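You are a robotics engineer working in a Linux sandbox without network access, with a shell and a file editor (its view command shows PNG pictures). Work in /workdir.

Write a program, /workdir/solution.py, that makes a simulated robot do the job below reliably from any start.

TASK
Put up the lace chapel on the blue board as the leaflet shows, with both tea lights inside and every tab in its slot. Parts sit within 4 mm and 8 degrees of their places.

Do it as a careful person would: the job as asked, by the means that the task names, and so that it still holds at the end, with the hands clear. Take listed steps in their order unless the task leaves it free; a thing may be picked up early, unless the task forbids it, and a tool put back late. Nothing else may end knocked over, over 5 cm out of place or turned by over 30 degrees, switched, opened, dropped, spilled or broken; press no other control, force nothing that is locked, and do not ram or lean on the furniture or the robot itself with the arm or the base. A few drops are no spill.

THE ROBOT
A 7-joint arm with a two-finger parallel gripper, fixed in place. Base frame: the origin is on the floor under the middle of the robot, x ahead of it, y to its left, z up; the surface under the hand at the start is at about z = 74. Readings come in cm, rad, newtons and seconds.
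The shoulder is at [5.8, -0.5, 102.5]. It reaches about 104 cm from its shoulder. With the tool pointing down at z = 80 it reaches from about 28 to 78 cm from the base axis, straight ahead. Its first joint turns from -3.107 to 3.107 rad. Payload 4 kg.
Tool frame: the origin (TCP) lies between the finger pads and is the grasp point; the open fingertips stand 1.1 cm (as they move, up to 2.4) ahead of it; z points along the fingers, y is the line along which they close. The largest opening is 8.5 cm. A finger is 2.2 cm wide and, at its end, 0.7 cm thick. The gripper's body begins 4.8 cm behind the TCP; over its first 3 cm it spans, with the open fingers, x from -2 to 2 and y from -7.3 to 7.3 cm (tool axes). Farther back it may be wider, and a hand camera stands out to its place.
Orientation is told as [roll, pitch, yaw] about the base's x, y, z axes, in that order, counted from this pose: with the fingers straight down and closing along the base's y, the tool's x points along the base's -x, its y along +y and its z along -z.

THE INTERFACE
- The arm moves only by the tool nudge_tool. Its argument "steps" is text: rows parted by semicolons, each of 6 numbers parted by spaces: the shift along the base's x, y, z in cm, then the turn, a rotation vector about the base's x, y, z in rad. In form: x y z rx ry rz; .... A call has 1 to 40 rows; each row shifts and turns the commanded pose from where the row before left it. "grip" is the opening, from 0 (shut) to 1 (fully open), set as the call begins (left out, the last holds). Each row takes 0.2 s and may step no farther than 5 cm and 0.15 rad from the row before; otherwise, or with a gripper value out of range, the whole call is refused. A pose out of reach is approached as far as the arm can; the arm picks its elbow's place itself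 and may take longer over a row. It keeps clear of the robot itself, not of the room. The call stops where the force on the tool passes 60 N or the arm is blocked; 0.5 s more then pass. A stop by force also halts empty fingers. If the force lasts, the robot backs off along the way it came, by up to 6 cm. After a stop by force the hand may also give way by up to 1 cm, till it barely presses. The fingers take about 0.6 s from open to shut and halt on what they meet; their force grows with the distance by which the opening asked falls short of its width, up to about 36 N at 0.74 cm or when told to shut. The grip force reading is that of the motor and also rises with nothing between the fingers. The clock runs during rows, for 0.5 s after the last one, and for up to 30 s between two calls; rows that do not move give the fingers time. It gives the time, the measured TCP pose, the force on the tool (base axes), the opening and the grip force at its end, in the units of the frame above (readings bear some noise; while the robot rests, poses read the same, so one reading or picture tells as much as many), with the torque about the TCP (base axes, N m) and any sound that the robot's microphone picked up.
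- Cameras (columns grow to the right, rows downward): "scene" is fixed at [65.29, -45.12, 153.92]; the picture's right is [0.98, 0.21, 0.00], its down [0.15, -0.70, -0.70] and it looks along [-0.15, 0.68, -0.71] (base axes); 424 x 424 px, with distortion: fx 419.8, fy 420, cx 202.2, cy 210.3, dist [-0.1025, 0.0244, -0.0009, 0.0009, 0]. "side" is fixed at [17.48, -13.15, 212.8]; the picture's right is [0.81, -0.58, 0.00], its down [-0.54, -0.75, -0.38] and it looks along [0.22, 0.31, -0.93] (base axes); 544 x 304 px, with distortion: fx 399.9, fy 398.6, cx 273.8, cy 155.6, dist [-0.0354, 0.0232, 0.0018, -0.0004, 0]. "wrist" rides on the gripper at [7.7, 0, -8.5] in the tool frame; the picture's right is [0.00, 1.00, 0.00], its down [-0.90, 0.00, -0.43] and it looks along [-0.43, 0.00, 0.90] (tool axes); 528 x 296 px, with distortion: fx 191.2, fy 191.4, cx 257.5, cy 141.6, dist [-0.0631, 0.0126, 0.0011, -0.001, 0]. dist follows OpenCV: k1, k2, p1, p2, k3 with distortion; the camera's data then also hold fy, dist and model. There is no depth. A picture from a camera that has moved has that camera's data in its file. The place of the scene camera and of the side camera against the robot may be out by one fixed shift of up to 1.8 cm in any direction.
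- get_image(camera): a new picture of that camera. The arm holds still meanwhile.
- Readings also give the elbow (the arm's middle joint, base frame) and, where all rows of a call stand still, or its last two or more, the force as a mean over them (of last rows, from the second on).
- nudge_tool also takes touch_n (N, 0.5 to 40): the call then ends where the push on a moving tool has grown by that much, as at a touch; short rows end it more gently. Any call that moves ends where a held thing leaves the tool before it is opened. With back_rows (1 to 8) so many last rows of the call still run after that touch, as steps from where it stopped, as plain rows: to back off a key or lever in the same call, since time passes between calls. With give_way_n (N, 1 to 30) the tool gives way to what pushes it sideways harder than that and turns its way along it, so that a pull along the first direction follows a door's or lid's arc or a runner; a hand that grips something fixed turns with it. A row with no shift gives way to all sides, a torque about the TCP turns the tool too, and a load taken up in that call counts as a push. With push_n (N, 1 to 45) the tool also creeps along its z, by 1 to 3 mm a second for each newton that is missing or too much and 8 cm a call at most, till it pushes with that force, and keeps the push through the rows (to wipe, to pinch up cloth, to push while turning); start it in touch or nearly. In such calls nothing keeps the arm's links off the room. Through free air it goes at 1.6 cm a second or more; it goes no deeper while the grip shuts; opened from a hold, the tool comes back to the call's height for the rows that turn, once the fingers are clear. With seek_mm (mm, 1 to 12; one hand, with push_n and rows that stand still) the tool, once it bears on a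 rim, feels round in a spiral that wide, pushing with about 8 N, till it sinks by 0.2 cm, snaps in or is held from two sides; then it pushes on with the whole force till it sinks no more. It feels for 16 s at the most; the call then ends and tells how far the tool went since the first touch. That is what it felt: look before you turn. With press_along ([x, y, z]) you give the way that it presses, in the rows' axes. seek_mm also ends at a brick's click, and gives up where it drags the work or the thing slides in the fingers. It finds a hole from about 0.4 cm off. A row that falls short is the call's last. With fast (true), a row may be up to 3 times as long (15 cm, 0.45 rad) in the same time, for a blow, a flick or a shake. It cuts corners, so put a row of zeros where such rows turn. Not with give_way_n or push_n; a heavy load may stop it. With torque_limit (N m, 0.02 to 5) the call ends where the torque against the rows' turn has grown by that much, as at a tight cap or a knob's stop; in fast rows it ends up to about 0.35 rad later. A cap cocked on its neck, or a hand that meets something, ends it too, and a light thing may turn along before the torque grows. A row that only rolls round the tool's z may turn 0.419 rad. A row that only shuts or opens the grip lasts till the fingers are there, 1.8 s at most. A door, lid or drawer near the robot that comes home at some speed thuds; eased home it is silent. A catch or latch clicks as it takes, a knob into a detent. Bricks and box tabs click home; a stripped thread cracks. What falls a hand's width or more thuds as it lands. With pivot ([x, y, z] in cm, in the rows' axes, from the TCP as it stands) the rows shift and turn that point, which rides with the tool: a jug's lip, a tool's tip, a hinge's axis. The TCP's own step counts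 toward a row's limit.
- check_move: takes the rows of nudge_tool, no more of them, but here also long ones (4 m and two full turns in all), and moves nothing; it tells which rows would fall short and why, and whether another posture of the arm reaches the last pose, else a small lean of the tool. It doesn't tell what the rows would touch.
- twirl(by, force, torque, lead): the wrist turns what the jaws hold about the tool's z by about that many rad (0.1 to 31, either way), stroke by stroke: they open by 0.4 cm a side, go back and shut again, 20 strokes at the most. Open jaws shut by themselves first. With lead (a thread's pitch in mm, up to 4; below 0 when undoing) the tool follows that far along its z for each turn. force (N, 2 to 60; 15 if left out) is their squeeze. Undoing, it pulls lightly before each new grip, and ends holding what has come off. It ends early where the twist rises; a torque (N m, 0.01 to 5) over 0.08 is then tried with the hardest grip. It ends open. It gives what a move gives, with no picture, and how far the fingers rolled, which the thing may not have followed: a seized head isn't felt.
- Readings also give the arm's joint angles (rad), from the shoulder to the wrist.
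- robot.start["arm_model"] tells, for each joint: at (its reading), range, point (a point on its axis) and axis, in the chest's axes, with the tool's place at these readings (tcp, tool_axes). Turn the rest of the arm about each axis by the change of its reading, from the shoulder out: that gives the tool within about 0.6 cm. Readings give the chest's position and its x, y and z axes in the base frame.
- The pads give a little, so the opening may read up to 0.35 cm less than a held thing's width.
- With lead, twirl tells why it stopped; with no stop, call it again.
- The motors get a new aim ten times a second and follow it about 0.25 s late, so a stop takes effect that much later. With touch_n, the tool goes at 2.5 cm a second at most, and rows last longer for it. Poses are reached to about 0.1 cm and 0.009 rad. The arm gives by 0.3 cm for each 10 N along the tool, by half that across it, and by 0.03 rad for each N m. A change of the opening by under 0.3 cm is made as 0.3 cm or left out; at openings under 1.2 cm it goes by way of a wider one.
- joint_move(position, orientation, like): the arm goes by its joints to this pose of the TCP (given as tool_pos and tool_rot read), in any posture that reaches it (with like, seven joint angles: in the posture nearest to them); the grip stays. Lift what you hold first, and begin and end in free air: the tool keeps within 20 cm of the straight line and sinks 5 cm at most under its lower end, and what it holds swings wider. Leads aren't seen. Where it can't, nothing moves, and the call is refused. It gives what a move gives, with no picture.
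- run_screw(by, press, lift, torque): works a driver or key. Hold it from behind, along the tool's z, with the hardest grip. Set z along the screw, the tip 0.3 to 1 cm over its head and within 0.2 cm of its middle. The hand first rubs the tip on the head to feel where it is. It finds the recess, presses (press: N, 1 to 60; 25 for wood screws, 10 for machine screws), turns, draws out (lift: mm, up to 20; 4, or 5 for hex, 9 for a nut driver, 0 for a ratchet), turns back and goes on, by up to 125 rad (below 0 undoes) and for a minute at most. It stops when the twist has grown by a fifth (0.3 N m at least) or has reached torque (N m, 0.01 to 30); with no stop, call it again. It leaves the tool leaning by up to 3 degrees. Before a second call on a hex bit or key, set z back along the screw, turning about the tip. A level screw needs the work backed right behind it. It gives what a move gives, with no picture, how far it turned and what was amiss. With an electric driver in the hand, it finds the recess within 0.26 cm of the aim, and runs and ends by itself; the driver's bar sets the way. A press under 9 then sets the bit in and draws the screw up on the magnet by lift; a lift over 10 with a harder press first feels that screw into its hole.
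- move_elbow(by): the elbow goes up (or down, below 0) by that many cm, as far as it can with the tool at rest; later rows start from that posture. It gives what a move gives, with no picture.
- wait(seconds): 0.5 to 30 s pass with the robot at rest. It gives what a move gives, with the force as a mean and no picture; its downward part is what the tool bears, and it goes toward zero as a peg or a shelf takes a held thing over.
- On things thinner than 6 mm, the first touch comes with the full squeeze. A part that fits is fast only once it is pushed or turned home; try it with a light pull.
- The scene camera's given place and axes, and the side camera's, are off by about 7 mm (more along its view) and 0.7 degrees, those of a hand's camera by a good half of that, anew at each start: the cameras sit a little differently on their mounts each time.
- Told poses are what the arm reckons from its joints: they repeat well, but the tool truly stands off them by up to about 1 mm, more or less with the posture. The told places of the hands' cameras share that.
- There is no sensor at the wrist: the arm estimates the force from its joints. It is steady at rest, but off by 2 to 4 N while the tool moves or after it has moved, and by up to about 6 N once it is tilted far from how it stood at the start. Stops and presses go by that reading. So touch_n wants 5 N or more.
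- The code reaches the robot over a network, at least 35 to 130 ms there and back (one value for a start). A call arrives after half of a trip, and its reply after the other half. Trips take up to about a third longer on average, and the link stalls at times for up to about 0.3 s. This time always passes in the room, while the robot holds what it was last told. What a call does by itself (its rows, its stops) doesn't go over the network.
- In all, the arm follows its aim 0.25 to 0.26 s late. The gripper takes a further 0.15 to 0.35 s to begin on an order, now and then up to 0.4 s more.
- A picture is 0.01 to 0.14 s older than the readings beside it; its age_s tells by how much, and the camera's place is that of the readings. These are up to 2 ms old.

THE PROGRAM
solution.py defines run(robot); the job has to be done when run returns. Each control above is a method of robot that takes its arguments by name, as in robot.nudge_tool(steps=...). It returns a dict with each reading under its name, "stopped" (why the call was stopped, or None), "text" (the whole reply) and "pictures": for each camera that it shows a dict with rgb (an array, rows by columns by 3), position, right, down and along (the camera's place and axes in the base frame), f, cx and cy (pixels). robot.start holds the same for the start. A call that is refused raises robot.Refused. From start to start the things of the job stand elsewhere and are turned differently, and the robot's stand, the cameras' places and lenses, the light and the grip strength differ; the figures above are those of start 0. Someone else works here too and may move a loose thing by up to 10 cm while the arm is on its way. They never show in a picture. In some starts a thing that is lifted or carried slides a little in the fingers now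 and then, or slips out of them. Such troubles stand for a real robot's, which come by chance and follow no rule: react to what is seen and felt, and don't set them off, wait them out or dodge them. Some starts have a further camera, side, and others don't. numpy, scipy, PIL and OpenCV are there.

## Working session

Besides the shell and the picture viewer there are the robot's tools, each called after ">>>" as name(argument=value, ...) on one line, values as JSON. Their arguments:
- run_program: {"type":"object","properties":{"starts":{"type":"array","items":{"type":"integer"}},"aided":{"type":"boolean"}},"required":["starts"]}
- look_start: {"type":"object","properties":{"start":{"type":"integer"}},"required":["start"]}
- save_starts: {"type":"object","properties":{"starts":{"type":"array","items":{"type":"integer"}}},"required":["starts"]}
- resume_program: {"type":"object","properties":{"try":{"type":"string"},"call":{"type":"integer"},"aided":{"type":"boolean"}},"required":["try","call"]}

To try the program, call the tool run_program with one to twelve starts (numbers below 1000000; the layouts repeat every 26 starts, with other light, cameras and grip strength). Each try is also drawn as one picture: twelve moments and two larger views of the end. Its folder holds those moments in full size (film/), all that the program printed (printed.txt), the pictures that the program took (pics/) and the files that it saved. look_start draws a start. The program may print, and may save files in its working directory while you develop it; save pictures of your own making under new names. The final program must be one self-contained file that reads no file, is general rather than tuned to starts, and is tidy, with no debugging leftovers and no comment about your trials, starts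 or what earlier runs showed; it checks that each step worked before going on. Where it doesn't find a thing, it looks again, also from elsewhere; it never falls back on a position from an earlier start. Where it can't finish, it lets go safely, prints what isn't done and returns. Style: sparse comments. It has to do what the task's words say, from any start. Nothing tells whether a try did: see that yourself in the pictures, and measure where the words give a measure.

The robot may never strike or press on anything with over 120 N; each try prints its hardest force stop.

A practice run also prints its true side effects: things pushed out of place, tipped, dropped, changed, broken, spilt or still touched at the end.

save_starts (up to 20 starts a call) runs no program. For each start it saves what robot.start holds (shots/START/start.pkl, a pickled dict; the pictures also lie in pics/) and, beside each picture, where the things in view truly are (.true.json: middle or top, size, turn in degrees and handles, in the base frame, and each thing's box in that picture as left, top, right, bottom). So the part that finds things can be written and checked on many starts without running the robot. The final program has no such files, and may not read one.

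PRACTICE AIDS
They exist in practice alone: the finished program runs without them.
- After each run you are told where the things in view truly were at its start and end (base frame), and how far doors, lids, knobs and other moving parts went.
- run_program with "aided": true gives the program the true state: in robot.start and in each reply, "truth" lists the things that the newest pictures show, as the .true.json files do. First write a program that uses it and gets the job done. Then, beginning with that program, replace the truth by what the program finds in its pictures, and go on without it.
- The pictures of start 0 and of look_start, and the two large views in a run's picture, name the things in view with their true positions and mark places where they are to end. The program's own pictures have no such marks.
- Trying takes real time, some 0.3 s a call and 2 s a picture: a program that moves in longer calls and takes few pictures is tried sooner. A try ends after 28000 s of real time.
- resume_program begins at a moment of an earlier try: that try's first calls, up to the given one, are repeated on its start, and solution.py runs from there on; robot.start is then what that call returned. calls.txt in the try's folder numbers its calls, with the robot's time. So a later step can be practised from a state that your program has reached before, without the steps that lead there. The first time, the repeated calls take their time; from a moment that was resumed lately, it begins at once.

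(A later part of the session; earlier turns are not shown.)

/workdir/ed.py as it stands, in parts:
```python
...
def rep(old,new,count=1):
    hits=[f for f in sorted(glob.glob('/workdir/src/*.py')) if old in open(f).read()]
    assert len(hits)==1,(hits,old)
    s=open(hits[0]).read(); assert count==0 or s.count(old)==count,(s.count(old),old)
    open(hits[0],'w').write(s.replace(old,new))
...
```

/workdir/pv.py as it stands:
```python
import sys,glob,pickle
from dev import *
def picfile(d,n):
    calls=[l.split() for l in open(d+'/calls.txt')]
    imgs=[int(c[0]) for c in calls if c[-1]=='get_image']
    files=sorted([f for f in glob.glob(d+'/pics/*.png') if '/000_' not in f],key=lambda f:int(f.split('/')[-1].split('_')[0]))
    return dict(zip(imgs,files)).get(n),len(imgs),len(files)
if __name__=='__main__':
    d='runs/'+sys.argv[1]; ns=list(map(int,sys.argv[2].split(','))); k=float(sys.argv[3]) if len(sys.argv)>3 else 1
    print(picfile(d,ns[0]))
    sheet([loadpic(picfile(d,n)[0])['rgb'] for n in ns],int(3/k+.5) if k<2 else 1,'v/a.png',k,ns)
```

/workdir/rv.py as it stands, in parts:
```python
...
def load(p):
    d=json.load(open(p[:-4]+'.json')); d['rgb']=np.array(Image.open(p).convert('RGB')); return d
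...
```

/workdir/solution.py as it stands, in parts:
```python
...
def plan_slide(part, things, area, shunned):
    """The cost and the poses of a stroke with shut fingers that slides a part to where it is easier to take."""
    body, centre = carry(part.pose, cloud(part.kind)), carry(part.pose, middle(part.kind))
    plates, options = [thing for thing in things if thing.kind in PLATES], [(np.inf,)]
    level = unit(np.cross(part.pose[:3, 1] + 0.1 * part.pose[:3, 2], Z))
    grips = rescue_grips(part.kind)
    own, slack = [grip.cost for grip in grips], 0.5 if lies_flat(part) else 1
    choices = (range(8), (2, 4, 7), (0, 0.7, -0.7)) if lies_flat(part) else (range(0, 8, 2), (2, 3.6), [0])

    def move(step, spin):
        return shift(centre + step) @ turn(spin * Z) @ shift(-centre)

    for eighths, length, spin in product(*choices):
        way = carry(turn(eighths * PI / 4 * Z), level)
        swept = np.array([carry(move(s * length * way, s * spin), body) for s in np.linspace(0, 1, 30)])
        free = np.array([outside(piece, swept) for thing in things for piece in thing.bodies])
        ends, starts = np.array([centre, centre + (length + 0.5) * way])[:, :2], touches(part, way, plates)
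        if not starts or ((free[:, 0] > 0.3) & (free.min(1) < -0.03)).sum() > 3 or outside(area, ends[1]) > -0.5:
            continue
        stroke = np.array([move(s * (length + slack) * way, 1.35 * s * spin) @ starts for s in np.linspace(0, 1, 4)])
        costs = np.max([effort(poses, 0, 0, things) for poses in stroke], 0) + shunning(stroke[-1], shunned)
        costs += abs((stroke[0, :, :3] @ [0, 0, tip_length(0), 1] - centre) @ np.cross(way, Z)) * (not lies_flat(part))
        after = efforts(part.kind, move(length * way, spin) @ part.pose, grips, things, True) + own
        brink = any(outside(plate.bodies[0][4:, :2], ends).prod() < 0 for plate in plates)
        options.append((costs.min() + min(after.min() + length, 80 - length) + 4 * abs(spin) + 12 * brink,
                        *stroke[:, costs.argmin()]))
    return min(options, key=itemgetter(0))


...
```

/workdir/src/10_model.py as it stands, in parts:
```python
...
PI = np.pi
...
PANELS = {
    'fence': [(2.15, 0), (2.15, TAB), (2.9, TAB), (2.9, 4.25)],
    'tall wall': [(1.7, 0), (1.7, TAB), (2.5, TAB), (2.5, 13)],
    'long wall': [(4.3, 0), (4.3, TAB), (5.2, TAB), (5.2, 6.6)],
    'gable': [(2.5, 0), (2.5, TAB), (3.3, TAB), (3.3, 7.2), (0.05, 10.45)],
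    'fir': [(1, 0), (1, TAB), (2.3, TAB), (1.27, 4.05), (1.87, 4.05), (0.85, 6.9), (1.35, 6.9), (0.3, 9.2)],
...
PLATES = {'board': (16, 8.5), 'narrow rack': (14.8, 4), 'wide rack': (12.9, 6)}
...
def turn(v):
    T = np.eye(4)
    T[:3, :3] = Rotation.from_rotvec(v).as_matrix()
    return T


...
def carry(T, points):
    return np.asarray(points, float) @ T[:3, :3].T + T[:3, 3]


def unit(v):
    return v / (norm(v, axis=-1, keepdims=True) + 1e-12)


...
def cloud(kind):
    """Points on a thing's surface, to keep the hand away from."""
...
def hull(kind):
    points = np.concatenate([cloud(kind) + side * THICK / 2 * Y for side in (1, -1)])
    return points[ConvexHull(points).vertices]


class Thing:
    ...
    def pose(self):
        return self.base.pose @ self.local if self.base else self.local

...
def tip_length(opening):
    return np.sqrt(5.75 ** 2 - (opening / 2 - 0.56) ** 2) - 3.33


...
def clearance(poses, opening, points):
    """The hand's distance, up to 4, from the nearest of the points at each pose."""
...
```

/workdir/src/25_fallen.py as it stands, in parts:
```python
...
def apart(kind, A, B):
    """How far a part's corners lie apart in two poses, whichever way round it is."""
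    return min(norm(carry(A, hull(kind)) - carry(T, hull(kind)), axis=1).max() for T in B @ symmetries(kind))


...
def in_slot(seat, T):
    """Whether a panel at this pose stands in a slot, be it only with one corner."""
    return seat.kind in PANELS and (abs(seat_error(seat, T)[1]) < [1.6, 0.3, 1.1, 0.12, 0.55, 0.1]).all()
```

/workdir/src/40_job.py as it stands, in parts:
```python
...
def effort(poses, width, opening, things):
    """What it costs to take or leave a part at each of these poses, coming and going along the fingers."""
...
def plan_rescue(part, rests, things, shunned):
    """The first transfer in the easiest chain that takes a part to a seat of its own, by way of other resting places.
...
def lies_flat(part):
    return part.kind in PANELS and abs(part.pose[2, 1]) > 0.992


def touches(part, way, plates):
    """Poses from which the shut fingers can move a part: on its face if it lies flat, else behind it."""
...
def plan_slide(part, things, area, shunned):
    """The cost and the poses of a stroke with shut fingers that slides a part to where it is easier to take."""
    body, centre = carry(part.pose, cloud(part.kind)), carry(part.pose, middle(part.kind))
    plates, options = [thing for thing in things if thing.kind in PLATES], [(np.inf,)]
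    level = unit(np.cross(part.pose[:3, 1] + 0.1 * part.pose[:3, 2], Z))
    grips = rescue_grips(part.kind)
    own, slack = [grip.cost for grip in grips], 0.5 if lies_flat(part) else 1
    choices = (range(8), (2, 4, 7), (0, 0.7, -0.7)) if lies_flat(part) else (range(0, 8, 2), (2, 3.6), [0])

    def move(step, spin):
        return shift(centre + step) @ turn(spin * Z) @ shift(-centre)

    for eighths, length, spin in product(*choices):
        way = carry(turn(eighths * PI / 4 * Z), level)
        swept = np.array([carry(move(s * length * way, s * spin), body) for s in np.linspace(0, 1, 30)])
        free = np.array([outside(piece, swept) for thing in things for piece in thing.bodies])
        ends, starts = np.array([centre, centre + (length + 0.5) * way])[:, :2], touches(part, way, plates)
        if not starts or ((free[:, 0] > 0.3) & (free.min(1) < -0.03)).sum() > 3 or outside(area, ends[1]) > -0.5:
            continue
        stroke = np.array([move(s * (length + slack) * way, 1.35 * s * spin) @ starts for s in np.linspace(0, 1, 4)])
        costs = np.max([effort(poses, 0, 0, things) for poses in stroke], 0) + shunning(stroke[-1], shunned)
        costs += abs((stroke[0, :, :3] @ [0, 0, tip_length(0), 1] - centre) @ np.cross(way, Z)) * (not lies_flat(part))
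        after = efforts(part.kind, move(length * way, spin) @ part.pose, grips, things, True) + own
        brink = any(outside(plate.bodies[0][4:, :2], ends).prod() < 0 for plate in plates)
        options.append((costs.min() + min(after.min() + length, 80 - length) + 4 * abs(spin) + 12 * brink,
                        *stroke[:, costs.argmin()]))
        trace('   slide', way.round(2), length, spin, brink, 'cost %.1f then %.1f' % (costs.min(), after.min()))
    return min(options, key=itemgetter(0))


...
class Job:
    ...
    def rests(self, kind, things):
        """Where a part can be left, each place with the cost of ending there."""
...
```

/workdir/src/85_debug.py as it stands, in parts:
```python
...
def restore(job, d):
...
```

```bash
cd /workdir && sed -n 460,923p src/40_job.py
```

```text
        """Notes the stretch of table on which the things of the job stand."""
        near = [thing for thing in self.things
                if thing.kind != 'leaflet' or norm(thing.pose[:3, 3] - self.board.pose[:3, 3]) < 40]
        points = clouds(near)[:, :2]
        self.area = points[ConvexHull(points).vertices]

    def look_round(self, stations):
        views = []
        self.arm.follow(column(self.arm.aim, TABLE + 38), opening=0)
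        for station in stations:
            with suppress(self.arm.robot.Refused):
                self.arm.unwind(overview(*station))
                views.append(self.arm.look())
        return views

    def look_at(self, point, count, distance=26):
        views = []
        for station in viewpoints(point, clouds(self.things), count, distance):
            with suppress(Trouble):
                self.go_over(station)
                views.append(self.arm.look())
        return views

    def identify(self, views, known=()):
        """Finds everything in the views; gives the kinds that are missing."""
        self.things = [*known] + [Thing('leaflet', T) for score, T in detect(views, 'leaflet', (45, 0), 90, 4)
                                  if score > 0.38 and unit(T[:2, 3]) @ T[:2, 1] > 0.4]
        missing = []
        for kind, count, least in WANTED[len(known):]:
            found = detect(views, kind, (40, 0), 85, count + 4)
            trace(kind, [(round(score, 2), xyt(T).tolist()) for score, T in found if self.vacant(T[:3, 3])][:count + 1])
            found = [T for score, T in found if score > least and self.vacant(T[:3, 3]) and norm(T[:2, 3]) < 105]
            missing += [kind] * (len(found) < count)
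            self.things += [Thing(kind, refine(views, kind, T).pose) for T in found[:count]]
        self.board = next((thing for thing in self.things if thing.kind == 'board'), None)
        self.things += [Thing(seat.kind, np.eye(4), seat) for rack in self.things if rack is not self.board
                        for seat in rack.seats]
        trace([(t.kind, xyt(t.pose).tolist()) for t in self.things if not t.base])
        return missing

    def inspect(self, rack, views):
        """Settles a rack's place, and which end is which, from close by."""
        near = self.look_at(rack.pose[:3, 3] + 4 * Z, 4, 32)
        for view in near:
            view.hide([carry(thing.pose, hull(thing.kind)) for thing in self.things if thing.kind in ('roof', 'spire')])
        T = detect(near or views, rack.kind, rack.pose[:2, 3], 12)[0][1]
        fit = refine(near or views, rack.kind, T)
        trace('inspect', rack.kind, xyt(inv(rack.pose) @ T), xyt(fit.pose), np.round(fit[1:], 2))
        rack.local = fit.pose

    def vacant(self, point, but=None):
        for thing in self.things:
            if thing is not but and not thing.base:
                local, body = carry(inv(thing.pose), point)[:2], cloud(thing.kind)[:, :2]
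                if (local > body.min(0) - 1).all() and (local < body.max(0) + 1).all():
                    return False
        return True

    def calibrate(self):
        """Measures the camera's mount against the board; tells whether that worked."""
        views, board, points = [], self.board, clouds(self.things)
        stations = [(0, 24, 0), (0, 11, -2.1), (0, 11, -1), (-7, 16, -0.5), (0, 11, 0), (7, 16, 0.5), (0, 11, 1),
                    (0, 11, 2.1)]
        for x, height, spin in stations:
            spot = carry(board.pose, [x, 0, height])
            T = shift(spot) @ turn((np.arctan2(spot[1], spot[0] - SHOULDER[0]) + PI + spin) * Z) @ DOWN
            T = next((U for U in column(T, TABLE + 36) if clearance(U, 1.3, points)[0] > 2.5), None)
            if T is not None:
                path = swing(self.arm.aim, T, self.arm.angles[4:]) + [T]
                self.arm.follow(path if clearance(path, 1.3, points).min() > 2.5 else self.go_over(T))
                self.arm.lift_elbow()
                views.append(self.arm.look())
        T = detect(views, 'board', board.pose[:2, 3], 12)[0][1]
        fits = [calibrate(views, U, self.empty_slots(board)) for U in T @ symmetries('board')]
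        share, mount, board.local = max(fits, key=itemgetter(0))
        trace('mount', gap(np.eye(4), mount).round(4), xyt(board.pose), 'shares', [round(float(f[0]), 2) for f in fits], len(views))
        if share > 0.55:
            self.arm.mount = mount
        return share > 0.55

    def screens(self, thing):
        """The bodies that may hide a thing's edges."""
        screens = [carry(other.pose, hull(other.kind)) for other in self.things if other is not thing
                   and other.kind in (HEIGHT if thing.kind in PLATES else ('roof', 'spire'))]
        if self.held:
            body = hull(self.held.kind)
            screens.append(carry(self.arm.pose @ self.hold, np.r_[body, body - 1.5 * Z]))
        return screens

    def sight(self, thing, views, focus=None, support=0):
        """Updates a thing's pose from the views, also if it has been moved; tells whether it was seen."""
        if not views:
            return False
        kind, slots, old = thing.kind, self.empty_slots(thing), thing.pose
        for view in views:
            view.hide(self.screens(thing))
        fit = refine(views, kind, old, slots, focus, (0.35, 0.25), 0.3)
        trace('sight', kind, 'n %d support %.1f share %.2f' % fit[1:], xyt(fit.pose), 'moved', xyt(inv(old) @ fit.pose))
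        if fit.share < 0.65 or fit.count < 10:
            guesses = [old] + [min(T @ symmetries(kind), key=lambda U: norm(gap(old, U)[3:]))
                               for score, T in detect(views, kind, old[:2, 3], 12, 3, old[2, 3])
                               if score > 0.2 and (kind in PLATES or thing.base or self.vacant(T[:3, 3], thing))]
            others = [refine(views, kind, T, slots, focus) for T in guesses]
            trace('   others', [(xyt(f.pose).tolist(), np.round(f[1:], 2).tolist()) for f in others])
            fit = max([fit] + [other for other in others if other.support > 2.5 and other.count > fit.count + 3],
                      key=lambda option: option.count * option.share)
        if fit.share < 0.5 / len(views) ** 0.2 or fit.count < 10 or fit.support < support - 0.01:
            return False
        thing.local = inv(thing.base.pose) @ fit.pose if thing.base else fit.pose
        return True

    def locate(self, thing):
        """Finds a thing from where the hand is, or else from elsewhere."""
        if self.sight(thing, [self.arm.look()]):
            return
        here, points, views = self.arm.aim, clouds(self.things), []
        stations = [here @ shift(side * 9 * Y) for side in (1, -1)] + viewpoints(thing.pose[:3, 3], points, 5, 38)
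        for station in stations:
            if strain(station) < 0 and self.room_along([station], points) > 2.5:
                trace('ELSEWHERE')
                self.go_over(station)
                views = views[-3:] * (not self.held) + [self.arm.look()]
                if self.sight(thing, views, support=2.5):
                    return
        thing.astray = thing.kind not in PLATES
        raise Trouble(f'the {thing.kind} is not to be seen')

    def reach(self, thing, local, above, opening=None):
        """Brings the hand over a pose that rides on a thing, which may be moved meanwhile; gives the way down."""
        for _ in range(4):
            goal = thing.pose @ local
            hover = self.go_over(goal, above, opening)[0]
            self.locate(thing)
            if away(goal, thing.pose @ local) < 1.5:
                if away(hover, self.arm.aim) > 1:
                    hover = self.go_over(thing.pose @ local, above)[0]
                return column(thing.pose @ local, hover[2, 3])[::-1]
            trace('MOVED', thing.kind, gap(goal, thing.pose @ local).round(2))
            if not self.held:
                break
        raise Trouble(f'the {thing.kind} was moved')

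    def pick(self, part, grip):
        arm, root = self.arm, part.root if part.kind in PANELS else part
        down = self.reach(root, inv(root.pose) @ part.pose @ grip.pose, 9, grip.opening)
        hover = HEIGHT[part.kind] - grip.pose[2, 3] + 3.8
        self.descend(down, hover)
        seen = self.sight(root, [arm.look()], (inv(root.pose) @ part.pose)[:3, 3])
        goal = part.pose @ grip.pose
        if away(goal, down[-1]) > 1 or root is part and not seen:
            raise Trouble(f'the {root.kind} was moved')
        self.seize(part, grip, column(goal, goal[2, 3] + hover)[::-1])
        if root is not part and self.came_along(root, part.base.local[:3, 3]):
            if self.lower(goal, self.hold[:3, 3], TAB + 0.45, 0.2) < 0.8:
                self.let_go(part.pose)
                raise Trouble(f'the {part.kind} sticks in its rack')

    def came_along(self, rack, spot):
        """Whether a rack has left the table with the panel that was drawn from it at this spot."""
        view = self.arm.look()
        view.hide(self.screens(rack))
        fit = refine([view], rack.kind, rack.pose, self.empty_slots(rack), spot, prior=0.1)
        trace('ALONG', rack.kind, np.round(fit[1:], 2), xyt(inv(rack.pose) @ fit.pose), self.arm.force)
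        return fit.share < 0.2

    def seize(self, part, grip, way):
        """Shuts the fingers on a part at the end of the way, and lifts it."""
        arm = self.arm
        arm.follow(way[:1])
        part.astray = True
        blocked = arm.follow(way[1:], touch=8) and away(way[-1], arm.pose) > 0.3
        scooped, openings = scooping(grip), closing(part.kind, grip.width)
        for opening in [] if blocked else openings:
            arm.grip(opening)
        if not blocked and scooped:
            trace('jam', arm.opening, arm.force)
            way = [shift(gap(way[-1] @ inv(grip.pose), part.pose)[:3] + 1.5 * Z) @ way[-1]]
            arm.follow(way, pace=0.6, free=False)
        trace('gripped', arm.opening, gap(way[-1], arm.pose).round(3), arm.force, 'q', arm.angles)
        least = max(openings[-1] + 0.1, 0.7 * grip.width - 0.1)
        if not least < arm.opening < 1.08 * grip.width + 0.15:
            arm.grip(grip.opening)
            arm.follow(way[:1], pace=1.5)
            raise Trouble(f'the fingers did not get the {part.kind}')
        if part.kind in ('roof', 'spire') and not grip.run:
            self.sight(part, [arm.look()])
        slack = gap(np.eye(4), inv(arm.pose) @ part.pose @ grip.pose @ grip.onset) * (not scooped)
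        self.hold = moved(np.eye(4), slack * (1 if part.kind == 'spire' else [1, 0, 1, 0, 1, 0])) @ inv(grip.pose)
        self.held, self.grip, arm.least_opening = part, grip, least
        self.things.remove(part)
        arm.follow([raised(arm.aim, LIFT)], pace=0.6, free=False)
        hook(self)

    def lower(self, goal, point, free, beyond):
        """Lowers the held part till it bears, with care from `free` over the goal on; gives the height that is left."""
        arm = self.arm
        if arm.follow([raised(goal, free)], pace=0.3, touch=5):
            arm.follow([raised(arm.aim, 0.4)])
        return arm.press(goal, point, beyond)

    def insert(self, seat, twist):
        """Puts the held panel's tab into a slot, feeling round for it if need be; tells whether it surely went home."""
        arm, plate = self.arm, seat.base

        def tool(along=0.0, across=0.0, height=0.0):
            return seat.pose @ shift([along, across, height]) @ twist @ inv(self.hold)

        foot, spots, felt = (self.hold @ inv(twist))[:3, 3], offsets(self.grip), []
        aside, slid = 0.35 + abs(np.array(spots)[:, 1]).max(), 0
        self.descend(self.reach(plate, inv(plate.pose) @ tool(0, 0, TAB), 5), 4)
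        self.sight(plate, [arm.look()], seat.local[:3, 3])
        arm.follow([tool(0, 0, TAB + 4)])
        left = self.lower(tool(), foot, TAB + 0.45, 0.35)
        trace('TRY', seat.kind, 0, 0, 'left %.2f' % left)
        while left > 0.7:
            if not spots:
                raise Trouble(f'the {seat.kind} does not go into its slot')
            if len(felt) % 6 == 0:
                # The deck beside the slot tells how far the panel has slid in the fingers.
                arm.follow([raised(arm.aim, TAB + 0.7)], pace=0.5, free=False)
                self.sight(plate, [arm.look()], seat.local[:3, 3])
                arm.follow([tool(0, aside, left + TAB + 0.4)])
                excess = arm.press(tool(0, aside, TAB), foot, 1.0)
                trace('SLID %.2f' % excess)
                self.hold, slid = inv(tool(0, 0, excess)) @ seat.pose @ twist, slid + excess
            along, across = spots.pop(0)
            arm.follow([raised(arm.aim, tool(0, 0, TAB + 0.3)[2, 3] - arm.aim[2, 3])], pace=0.5, free=False)
            arm.follow([tool(along, across, TAB + 0.45)], free=False)
            left = arm.press(tool(along, across), foot)
            felt.append((left, across))
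            trace('TRY', seat.kind, round(along, 2), round(across, 2), 'left %.2f' % left)
            if len(felt) == 5 and slid > 0.2:
                # A panel that slides may also turn, which takes its tab along the slot.
                spots = [(side * far, min(felt)[1]) for far in np.arange(0.2, 0.9, 0.12) for side in (1, -1)] + spots
        return left < 0.25 or not felt

    def set_down(self, place, twist):
        arm, plate = self.arm, place.base
        if plate:
            self.descend(self.reach(plate, place.local @ twist @ inv(self.hold), 6), 3)
            self.sight(plate, [arm.look()], place.local[:3, 3])
        else:
            self.descend(self.go_over(place.pose @ twist @ inv(self.hold), 6), 3)
        goal = place.pose @ twist @ inv(self.hold)
        arm.follow([raised(goal, 3)])
        self.lower(goal, self.hold[:3, 3], *((1.3, 0.2) if self.held.kind in PANELS else (0.7, 1.5)))
        trace('SET', place.kind, 'left %.2f' % (arm.pose[2, 3] - goal[2, 3]))

    def let_go(self, pose):
        """Opens the fingers and draws them clear; the part is taken to be at this pose."""
        arm, part, grip = self.arm, self.held, self.grip
        part.base, part.local, self.held, arm.least_opening = None, pose, None, 0
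        self.things.append(part)
        with suppress(Trouble):
            arm.follow([raised(arm.aim, max(0, arm.pose[2, 3] - arm.aim[2, 3]))], free=False)
        with suppress(Trouble):
            arm.grip(loosened(grip.width, grip.opening))
            if part.kind == 'roof' and 0.2 < pose[2, 2] < 0.6:
                # The loose fingers tip a roof that stands on one eave over its balance.
                arm.follow([shift(-2.5 * pose[:3, 2]) @ arm.aim], pace=0.5, free=False)
            clear = arm.aim @ shift(-grip.run * Z)
            arm.follow(column(clear, clear[2, 3] + 6 - grip.run), pace=1.5)

    def put(self, place, twist):
        """Takes the held part to a place; it counts as seated there once that has been felt or seen."""
        part = self.held
        sure = (self.insert if place.kind in PANELS else self.set_down)(place, twist)
        self.let_go(place.pose @ twist)
        if self.grip.run:
            return
        if part.kind not in PANELS:
            views = [self.arm.look()]
            self.sight(self.board, views, place.local[:3, 3])
            sure = self.sight(part, views)
        part.astray = not (sure and self.settle(part))

    def settle(self, part):
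        """Notes the seat that a part is in, if any; tells whether it stands as the usual grasps expect it."""
        kind, T = part.kind, part.pose
        for seat in free_seats(self.things, [kind]):
            twist, error = seat_error(seat, T)
            if norm(error[:3]) < 2: trace('CHECK', kind, error[:3].round(2), np.degrees(error[3:]).round(1))
            if (norm(error.reshape(2, 3), axis=1) < ((0.22, 0.05) if kind in PANELS else (0.3, 0.09))).all():
                part.base, part.local = seat, twist if kind in PANELS else inv(seat.pose) @ T
                return True
        if kind in PANELS or T[2, 2] < 0.95 or abs(T[2, 3] - TABLE) > 0.3:
            return False
        part.local = flat(*T[:2, 3], np.arctan2(T[1, 0], T[0, 0]), TABLE)
        return True

    def search_for(self, part):
        """Finds a part anew, however it may lie; a faint sighting counts once other views bear it out."""
        kind, views, sightings = part.kind, [], []
        part.base, part.local = None, part.pose
        others = [thing for thing in self.things if thing is not part]
        start = centre = carry(part.pose, middle(kind))
        for distance, stations in zip((26, 31, 23, 28, 34), OVERVIEWS * 3):
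            views = views[-8:] + self.look_at(centre, 8, distance) or self.look_round(stations)
            for thing in others:
                if not thing.base and thing.kind in (*PLATES, 'roof', 'spire') and away(thing.pose, shift(centre)) < 25:
                    self.sight(thing, views, support=5)
            keep(self, part, views, centre, [part.pose] + sightings)
            score, T = find_fallen(views, self.first_views, kind, others, centre, 18, [part.pose] + sightings)
            trace('FOUND %.2f' % score, repr((kind, T.round(3).tolist())))
            if score > 1.1 or score > 0.7 and any(apart(kind, T, other) < 1 for other in sightings):
                part.local = grounded(kind, T, others)
                if norm((carry(T, middle(kind)) - centre)[:2]) < 8:
                    return
            elif score <= 0.7:
                T, views = find_fallen(self.look_round(stations), self.first_views, kind, others, start, 50)[1], []
            sightings += [T] * bool(views)
            centre = carry(T, middle(kind))
        raise Lost(f'the {kind} is not to be found')

    def bare_spot(self):
        """The roomiest place on the table that is in easy reach."""
        grid = np.array([(x, y, TABLE) for x in range(0, 90, 2) for y in range(-80, 80, 2)])
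        room = np.minimum(KDTree(clouds(self.things)[:, :2]).query(grid[:, :2])[0], -outside(self.area, grid[:, :2]))
        ease = room.clip(None, 9) - 0.15 * abs(norm((grid - SHOULDER)[:, :2], axis=1) - 50)
        return shift(grid[ease.argmax()])

    def rests(self, kind, things):
        """Where a part can be left, each place with the cost of ending there."""
        rests = [(seat, 0 if seat.base is self.board else 4) for seat in free_seats(self.things, [kind])]
        if kind in PANELS:
            return rests + [(place, np.inf) for place in overhangs(kind, things)]
        spot = self.bare_spot()
        for tilt, value in TABLE_RESTS[kind]:
            T = raised(turn(tilt * X), -carry(turn(tilt * X), cloud(kind))[:, 2].min())
            rests += [(Thing('table', spot @ turn(yaw * Z) @ T), value) for yaw in np.arange(8) * PI / 4]
        return rests

    def slide(self, part, stroke):
        arm = self.arm
        self.descend(self.go_over(stroke[0], 5, 0), 3)
        if lies_flat(part):
            height = self.lower(stroke[0], tip_length(0) * Z, 0.8, 0.5)
            if height < 1:
                arm.follow([raised(T, height - 0.15) for T in stroke], pace=0.5, touch=12, free=False)
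        elif not arm.follow(stroke[:1], touch=6) or away(stroke[0], arm.pose) < 0.3:
            arm.follow(stroke[1:], touch=6)
        trace('slid', gap(stroke[-1], arm.pose).round(2), arm.force)
        arm.follow(column(arm.aim, arm.aim[2, 3] + 5), pace=1.5)

    def rescue(self, part, shunned, limit):
        """Takes a stray part one move nearer to a seat, unless that costs more than the limit."""
        self.search_for(part)
        part.astray = not self.settle(part)
        if not part.astray:
            return True
        save(self)
        others = [thing for thing in self.things if thing is not part]
        grip, place, twist = plan_rescue(part, self.rests(part.kind, others), others, shunned)
        cost, *stroke = plan_slide(part, others, self.area, shunned) if grip.cost > 50 else [np.inf]
        if min(grip.cost, cost + 25) > limit:
            return False
        if cost + 25 < grip.cost:
            trace('PUSH', cost, lies_flat(part), gap(stroke[0], stroke[-1]).round(2), stroke[0][:3, 2].round(2))
            shunned.append(stroke[-1])
            self.slide(part, stroke)
            return True
        shunned.append(part.pose @ grip.pose)
        goal = part.pose @ grip.pose @ grip.onset
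        way = [goal @ shift(-grip.run * Z), goal]
        self.descend(self.go_over(way[0], 3, grip.opening), 0)
        self.seize(part, grip, way)
        snap(self.arm, 'lifted')
        self.put(place, twist)
        return True

    def give_up_load(self, dropped):
        """Empties the hand after a mishap: a part that is still held goes back to where it was taken."""
        arm, part = self.arm, self.held
        if not dropped:
            with suppress(Trouble):
                goal = part.pose @ inv(self.hold)
                self.descend(self.go_over(goal, 6), 4)
                self.lower(goal, self.hold[:3, 3], TAB + 0.45, 0.35)
        T = arm.pose @ self.hold
        self.let_go(raised(T, min(0, TABLE + DECK - carry(T, hull(part.kind))[:, 2].min())))

    def transfer(self, parts, limit):
        """Takes one of the parts from where it stands ready to the board, unless that costs more than the limit
        or would hem in a stray part."""
        litter = clouds([thing for thing in self.things if thing.astray])
        seats = [seat for seat in free_seats(self.things, {part.kind for part in parts})
                 if seat.base is self.board and (norm((litter - seat.pose[:3, 3])[:, :2], axis=1) > 7).all()]
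        if not seats:
            return False
        part, grip, seat, twist = plan(parts, seats, [thing for thing in self.things if thing not in parts])
        trace('==', part.kind, xyt(part.pose), 'to', xyt(seat.local), 'grasp', grip.pose[:3, 3].round(1), 'lean %.0f cost %.1f' % (np.degrees(np.arccos(min(1, -grip.pose[2, 2]))), grip.cost))
        if grip.cost > limit:
            return False
        self.pick(part, grip)
        self.put(seat, twist)
        return True

    def complete(self, kinds):
        """Does one step of the leaflet: stray parts first, easy moves before cramped ones."""
        shunned, mishaps = [], 0
        for _ in range(50):
            strays = [thing for thing in self.things if thing.astray]
            ready = [thing for thing in self.things
                     if thing.kind in kinds and thing.root is not self.board and not thing.astray]
            if not strays and not ready:
                return
            save(self)
            try:
                if not any(any(self.rescue(part, shunned, limit) for part in strays)
                           or ready and self.transfer(ready, limit - 25 if strays else np.inf) for limit in (60, 150)):
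                    break
            except Trouble as trouble:
                trace('TROUBLE', trouble, xyt(self.arm.pose), self.arm.pose[2, 3])
                if self.held:
                    self.give_up_load(isinstance(trouble, Dropped))
                mishaps += 3 if isinstance(trouble, Lost) else 1
                if mishaps >= 12:
                    raise
        raise Trouble(f'the hand cannot get the {(strays + ready)[0].kind} to its place')

    def review(self):
        """Looks whether the parts that a knock could shift are still in their places; tells whether all are."""
        views = self.look_at(carry(self.board.pose, 7 * Z), 7, 30)
        self.sight(self.board, views)
        for kind in ('fence', 'fir'):
            mark_evidence(views, kind, [thing for thing in self.things if thing.kind != kind])
        for part in self.things:
            if part.kind in ('roof', 'spire'):
                seen = self.sight(part, views)
                part.base, part.local = None, part.pose
                part.astray = not (seen and self.settle(part))
            elif part.kind in ('fence', 'fir'):
                part.astray = absent(views, part)
        return not any(thing.astray for thing in self.things)

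    def build(self):
        for kinds in STEPS:
            self.complete(kinds)
        repairs = 0
        while not self.review() and repairs < 3:
            self.complete(HEIGHT)
            repairs += 1

    def finish(self):
        """Empties the hand, takes it clear and tells what is not done."""
        with suppress(Trouble, self.arm.robot.Refused):
            if self.held:
                self.give_up_load(False)
            self.arm.follow(column(self.arm.aim, TABLE + 34))
        snap(self.arm, 'end')
        done = [thing.kind for thing in self.things if thing.root is self.board and not thing.astray]
        left = Counter(kind for kind, *_ in SEATS['board']) - Counter(done)
        missing = ', '.join(f'{count} x {kind}' for kind, count in left.items())
        print(f'Not in place: {missing}' if missing else 'The chapel is up.')


def run(robot):
    job = Job(robot)
    try:
        job.survey()
        job.build()
    except (Trouble, robot.Refused) as trouble:
        print('Stopped:', trouble)
    job.finish()
```

```bash
cd /workdir && grep -n "0.25 if apart" -B12 -A8 src/25_fallen.py; cat ps.py; cat x/lean.py
```

```text
173-    """A score, over 1 for a clear sighting, and the likeliest pose of a part that is not among the things.
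174-    What already showed in the earlier views is something else."""
175-    mark_evidence(views, kind, things)
176-    volume = Volume(views, earlier, kind, things, centre, span)
177-    pivot = shift(np.concatenate(pieces(kind)).max(0) * Z / 2)
178-    seats = free_seats(things, [kind])
179-
180-    def fitted(T):
181-        T, count, _, share = refine(views, kind, T, reaches=(0.8, 0.5, 0.3, 0.2, 0.15), prior=0.3, free=ANY)
182-        score = share * min(1, count / 80) + overlap(views, kind, T)
183-        if kind == 'tea light':
184-            score *= 0.8 + 0.4 * np.mean([np.nan_to_num(view.read('yellow', carry(T, [2.4 * Z]))) for view in views])
185:        score += max([0.25 if apart(kind, T, seat.pose) < 0.5 else 0.14 * in_slot(seat, T) for seat in seats], default=0)
186-        score -= oddness(kind, T, things) + overlap(earlier, kind, T)
187-        trace('   fit %.2f' % score, count, round(share, 2), T[:3, 3].round(1), T[:3, 2].round(2), 'old %.2f' % overlap(earlier, kind, T))
188-        return score, T
189-
190-    def best(poses, count):
191-        guesses = []
192-        for T in sorted(poses, key=lambda T: oddness(kind, T, things) - overlap(views, kind, T)):
193-            if len(guesses) < count and all(apart(kind, T, other) > 0.8 for other in guesses):
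from lib import *
STATE['echo']=1
class A: pass
for run,n in (('048_start576',213),('051_start572',587)):
    S=pickle.load(open(f'runs/{run}/states.pkl','rb'))
    job=Job.__new__(Job); job.arm=A(); restore(job,S[n])
    part=[t for t in job.things if t.astray][0]; others=[t for t in job.things if t is not part]
    t=time.time(); cost,*stroke=plan_slide(part,others,job.area,[])
    print(cost,carry(stroke[0],tip_length(0)*Z),carry(stroke[-1],tip_length(0)*Z),stroke[0][:3,1],carry(part.pose,middle(part.kind)),time.time()-t)

_ins=Job.insert; _done=Counter()
def _lean(job,seat,twist):
    kind=seat.kind
    if job.grip.run or kind in('fence','fir'): return _ins(job,seat,twist)
    _done[kind]+=1
    if _done[kind]!={'long wall':2,'gable':2,'tall wall':3}[kind]: return _ins(job,seat,twist)
    arm,plate=job.arm,seat.base
    rng=np.random.default_rng(int(abs(plate.pose[0,3])*100)+STATE['n']); pts=clouds(job.things)
    for _ in range(300):
        d=rng.uniform(.55,.75)*HEIGHT[kind]
        T=plate.pose@shift([rng.uniform(-8,8),8.5+d,0.25])@turn(rng.uniform(-.3,.3)*Z)@turn(.25*X)@twist
        G=T@inv(job.hold)
        if min(clearance(np.array([G,raised(G,4),raised(G,8)]),1.3,pts))>1 and strain(G)<0 and KDTree(pts).query(carry(T,cloud(kind)))[0].min()>1.5 and job.vacant(T[:3,3]): break
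    else: return _ins(job,seat,twist)
    job.descend(job.go_over(G,6),1.5); arm.follow([G],pace=.5,touch=6)
    trace('FORCED lean',kind); arm.least_opening=0; arm.grip(1.3); raise Dropped('forced')
Job.insert=_lean
_pr=plan_rescue
def plan_rescue(part,*a):
    g,p,t=_pr(part,*a)
    return (g._replace(cost=max(g.cost,70)) if lies_flat(part) and abs(part.pose[2,1])<.99 and len(a[2])<8 else g),p,t
def _build(job):
    for kinds in STEPS[:3]: job.complete(kinds)
Job.build=_build
```

```bash
cd /workdir && cat > p576.py <<'E'
from lib import *
STATE['echo']=1
class A: pass
S=pickle.load(open('runs/048_start576/states.pkl','rb'))
job=Job.__new__(Job); job.arm=A(); restore(job,S[213])
part=[t for t in job.things if t.astray][0]; others=[t for t in job.things if t is not part]
B=inv(job.board.pose)
print((B@part.pose).round(2)); print(carry(B@part.pose,hull(part.kind)).round(1))
for t in others: print(t.kind,(B@t.pose)[:3,3].round(1))
level = unit(np.cross(part.pose[:3, 1] + 0.1 * part.pose[:3, 2], Z))
plates=[t for t in others if t.kind in PLATES]
for e in (0,2,4,6):
    way=carry(turn(e*PI/4*Z),level); st=touches(part,way,plates)
    print('way',(B[:3,:3]@way).round(2),len(st))
    for T in st:
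        tip=carry(B@T,tip_length(0)*Z)
        cl=[(round(float(clearance(T,0,carry(t.pose,cloud(t.kind)))[0]),1),t.kind) for t in others if t.kind not in PLATES]
        print('  ',tip.round(1),(B@T)[:3,1].round(1),effort(T[None],0,0,others).round(1),min(cl))
plan_slide(part,others,job.area,[])
g=plan_rescue(part,job.rests(part.kind,others),others,[])
import matplotlib; matplotlib.use('Agg'); import matplotlib.pyplot as P
E
python3 p576.py 2>&1 | cut -c1-150 | head -110
```

```text
[[-1.    0.   -0.01  1.93]
 [ 0.   -0.37 -0.93 12.81]
 [-0.   -0.93  0.37  0.15]
 [ 0.    0.    0.    1.  ]]
[[-2.4 12.8  0. ]
 [-3.3 11.7  0.5]
 [-3.3  6.7  2.5]
 [ 7.1  6.6  2.5]
 [ 7.1 11.6  0.5]
 [ 6.2 12.7  0.1]
 [-2.4 12.9  0.2]
 [-3.3 11.8  0.7]
 [-3.3  6.8  2.7]
 [ 7.1  6.7  2.8]
 [ 7.1 11.7  0.7]
 [ 6.2 12.8  0.3]]
board [-0.  0.  0.]
leaflet [-20.4   1.2   0. ]
leaflet [ -7.8 -71.9   0. ]
narrow rack [  5.4 -18.2   0. ]
wide rack [ 1.8 32.5  0. ]
spire [ 18.7 -41.4   0. ]
roof [ -4.4 -38.    0. ]
fence [ 18.4 -15.8   0.6]
fence [ 14.7 -16.5   0.6]
fence [ 11.  -17.1   0.6]
fence [  7.2 -17.8   0.6]
tall wall [  3.5 -18.5   0.6]
tall wall [ -0.2 -19.2   0.6]
tall wall [ -4.  -19.9   0.6]
tall wall [ -7.7 -20.6   0.6]
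fir [12.3 37.   0.6]
fir [ 8.8 35.5  0.6]
fir [ 5.3 34.   0.6]
tea light [3.9 2.8 1.8]
tea light [-6.7  2.8  1.8]
gable [-1.6  2.8  0.6]
gable [9.4 2.8 0.6]
long wall [ 3.9 -0.8  0.6]
way [-1. -0.  0.] 16
   [9.  9.7 1.3] [ 0. -1.  0.] [67.4] (-0.6, 'gable')
   [8.7 9.7 1.3] [1. 0. 0.] [16.] (1.0, 'gable')
   [9.  9.7 1.3] [-0.  1.  0.] [66.6] (-0.6, 'gable')
   [8.7 9.7 1.3] [-1. -0.  0.] [16.6] (1.2, 'gable')
   [ 9.  11.7  0.4] [ 0. -1.  0.] [14.9] (0.2, 'gable')
   [ 8.7 11.7  0.4] [1. 0. 0.] [0.1] (1.7, 'gable')
   [ 9.  11.7  0.4] [-0.  1.  0.] [14.1] (0.2, 'gable')
   [ 8.7 11.7  0.4] [-1. -0.  0.] [14.8] (0.2, 'gable')
   [9.  7.7 1.8] [ 0. -1.  0.] [75.6] (-0.7, 'gable')
   [8.7 7.7 1.8] [1. 0. 0.] [53.2] (-0.4, 'gable')
   [9.  7.7 1.8] [-0.  1.  0.] [74.7] (-0.7, 'gable')
   [8.7 7.7 1.8] [-1. -0.  0.] [53.9] (-0.4, 'gable')
   [9.  6.2 1.8] [ 0. -1.  0.] [137.5] (-1.6, 'gable')
   [8.7 6.2 1.8] [1. 0. 0.] [122.6] (-1.4, 'gable')
   [9.  6.2 1.8] [-0.  1.  0.] [136.6] (-1.6, 'gable')
   [8.7 6.2 1.8] [-1. -0.  0.] [123.2] (-1.4, 'gable')
way [ 0. -1.  0.] 20
   [ 1.9 14.7  1.8] [1. 0. 0.] [0.1] (4.0, 'fence')
   [ 1.9 14.4  1.8] [-0.  1.  0.] [0.1] (4.0, 'fence')
   [ 1.9 14.7  1.8] [-1. -0.  0.] [0.8] (2.8, 'gable')
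   [ 1.9 14.4  1.8] [ 0. -1.  0.] [0.9] (4.0, 'fence')
   [-0.1 14.7  1.8] [1. 0. 0.] [0.1] (4.0, 'fence')
   [-0.1 14.4  1.8] [-0.  1.  0.] [0.1] (3.3, 'gable')
   [-0.1 14.7  1.8] [-1. -0.  0.] [0.8] (2.4, 'gable')
   [-0.1 14.4  1.8] [ 0. -1.  0.] [0.9] (3.3, 'gable')
   [ 3.9 14.7  1.8] [1. 0. 0.] [0.1] (4.0, 'fence')
   [ 3.9 14.4  1.8] [-0.  1.  0.] [0.1] (4.0, 'fence')
   [ 3.9 14.7  1.8] [-1. -0.  0.] [0.8] (4.0, 'fence')
   [ 3.9 14.4  1.8] [ 0. -1.  0.] [0.9] (4.0, 'fence')
   [-1.6 14.7  1.8] [1. 0. 0.] [0.1] (4.0, 'fence')
   [-1.6 14.4  1.8] [-0.  1.  0.] [0.1] (3.2, 'gable')
   [-1.6 14.7  1.8] [-1. -0.  0.] [0.7] (2.4, 'gable')
   [-1.6 14.4  1.8] [ 0. -1.  0.] [0.9] (3.2, 'gable')
   [ 5.4 14.7  1.8] [1. 0. 0.] [0.1] (4.0, 'fence')
   [ 5.4 14.4  1.8] [-0.  1.  0.] [0.1] (4.0, 'fence')
   [ 5.4 14.7  1.8] [-1. -0.  0.] [0.8] (3.0, 'gable')
   [ 5.4 14.4  1.8] [ 0. -1.  0.] [0.9] (4.0, 'fence')
way [1. 0. 0.] 16
   [-5.2  9.6  1.3] [-0.  1.  0.] [0.] (2.4, 'gable')
   [-4.9  9.6  1.3] [-1. -0.  0.] [34.3] (1.6, 'gable')
   [-5.2  9.6  1.3] [ 0. -1.  0.] [1.] (2.4, 'gable')
   [-4.9  9.6  1.3] [1. 0. 0.] [33.7] (1.1, 'gable')
   [-5.2  7.6  1.8] [-0.  1.  0.] [0.] (1.6, 'gable')
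   [-4.9  7.6  1.8] [-1. -0.  0.] [1.] (0.8, 'gable')
   [-5.2  7.6  1.8] [ 0. -1.  0.] [1.] (1.6, 'gable')
   [-4.9  7.6  1.8] [1. 0. 0.] [0.5] (0.8, 'gable')
   [-5.2 11.6  0.4] [-0.  1.  0.] [0.] (2.9, 'gable')
   [-4.9 11.6  0.4] [-1. -0.  0.] [0.8] (1.0, 'gable')
   [-5.2 11.6  0.4] [ 0. -1.  0.] [1.] (2.8, 'gable')
   [-4.9 11.6  0.4] [1. 0. 0.] [0.1] (1.9, 'gable')
   [-5.2  6.1  1.8] [-0.  1.  0.] [1.3] (0.4, 'tea light')
   [-4.9  6.1  1.8] [-1. -0.  0.] [75.3] (-0.7, 'gable')
   [-5.2  6.1  1.8] [ 0. -1.  0.] [2.3] (0.4, 'tea light')
   [-4.9  6.1  1.8] [1. 0. 0.] [74.8] (-0.7, 'gable')
way [-0.  1.  0.] 20
   [1.9 4.8 1.8] [-1. -0.  0.] [94.3] (-1.0, 'gable')
   [1.9 5.1 1.8] [ 0. -1.  0.] [57.3] (-0.4, 'tea light')
   [1.9 4.8 1.8] [1. 0. 0.] [93.8] (-1.0, 'gable')
   [1.9 5.1 1.8] [-0.  1.  0.] [56.3] (-0.4, 'tea light')
   [3.9 4.8 1.8] [-1. -0.  0.] [94.4] (-1.0, 'tea light')
   [3.9 5.1 1.8] [ 0. -1.  0.] [87.4] (-0.9, 'tea light')
   [3.9 4.8 1.8] [1. 0. 0.] [107.7] (-1.2, 'tea light')
   [3.9 5.1 1.8] [-0.  1.  0.] [86.5] (-0.9, 'tea light')
   [-0.1  4.8  1.8] [-1. -0.  0.] [100.9] (-1.1, 'gable')
   [-0.1  5.1  1.8] [ 0. -1.  0.] [67.5] (-0.6, 'gable')
   [-0.1  4.8  1.8] [1. 0. 0.] [100.5] (-1.1, 'gable')
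   [-0.1  5.1  1.8] [-0.  1.  0.] [66.5] (-0.6, 'gable')
   [5.4 4.8 1.8] [-1. -0.  0.] [94.4] (-1.0, 'gable')
   [5.4 5.1 1.8] [ 0. -1.  0.] [67.5] (-0.6, 'tea light')
   [5.4 4.8 1.8] [1. 0. 0.] [93.8] (-1.0, 'gable')
```

```bash
cd /workdir && cat ed.py | head -20; python3 - <<'E'
from ed import *
rep("""    choices = (range(8), (2, 4, 7), (0, 0.7, -0.7)) if lies_flat(part) else (range(0, 8, 2), (2, 3.6), [0])
""","""    lengths = (2, 4, 7) if part.kind in PANELS else (2, 3.6)
    choices = (range(8), lengths, (0, 0.7, -0.7)) if lies_flat(part) else (range(0, 8, 2), lengths, [0])
""")
rep("""        score += max([0.25 if apart(kind, T, seat.pose) < 0.5 else 0.14 * in_slot(seat, T) for seat in seats], default=0)
""","""        score += max([0] + [0.25 if apart(kind, T, seat.pose) < 0.5 else 0.14 * in_slot(seat, T) for seat in seats])
""")
E
python3 p576.py 2>&1 | cut -c1-200 | grep -E "slide|RESC"
```

```text
import glob
def rep(old,new,count=1):
    hits=[f for f in sorted(glob.glob('/workdir/src/*.py')) if old in open(f).read()]
    assert len(hits)==1,(hits,old)
    s=open(hits[0]).read(); assert count==0 or s.count(old)==count,(s.count(old),old)
    open(hits[0],'w').write(s.replace(old,new))
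def between(a,b,new):
    hits=[f for f in sorted(glob.glob('/workdir/src/*.py')) if a in open(f).read()]
    assert len(hits)==1,(hits,a)
    s=open(hits[0]).read(); i=s.index(a); j=s.index(b,i+1) if b else len(s)
    open(hits[0],'w').write(s[:i]+new+s[j:])
   slide [ 1.   -0.05  0.  ] 2 0 False cost 2.1 then 55.9
   slide [ 1.   -0.05  0.  ] 4 0 False cost 2.1 then 55.9
   slide [ 1.   -0.05  0.  ] 7 0 False cost 2.1 then 58.5
   slide [-1.    0.05  0.  ] 2 0 False cost 2.1 then 55.9
   slide [-1.    0.05  0.  ] 4 0 False cost 2.1 then 58.4
   slide [-1.    0.05  0.  ] 7 0 False cost 2.1 then 55.8
   slide [-0.05 -1.    0.  ] 2 0 False cost 56.3 then 55.7
   slide [-0.05 -1.    0.  ] 4 0 False cost 56.3 then 10.4
   slide [-0.05 -1.    0.  ] 7 0 False cost 56.3 then 9.3
RESCUE cost 74.1 = pick 55.7 (own 11.5) put 0.1 then 18.3 w (6.6, 8.0) at [2.9 1.7 3.3] dir [-0.16 -0.99 -0.  ] to deck board
```

```bash
cd /workdir && python3 - <<'E'
from ed import *
rep("min(after.min() + length, 80 - length)","min(after.min() + length, 65 - length)")
E
python3 fin.py && cp solution.py keep/final_052.py
```

```text
unused score in search
unused score in search
1887 lines
```

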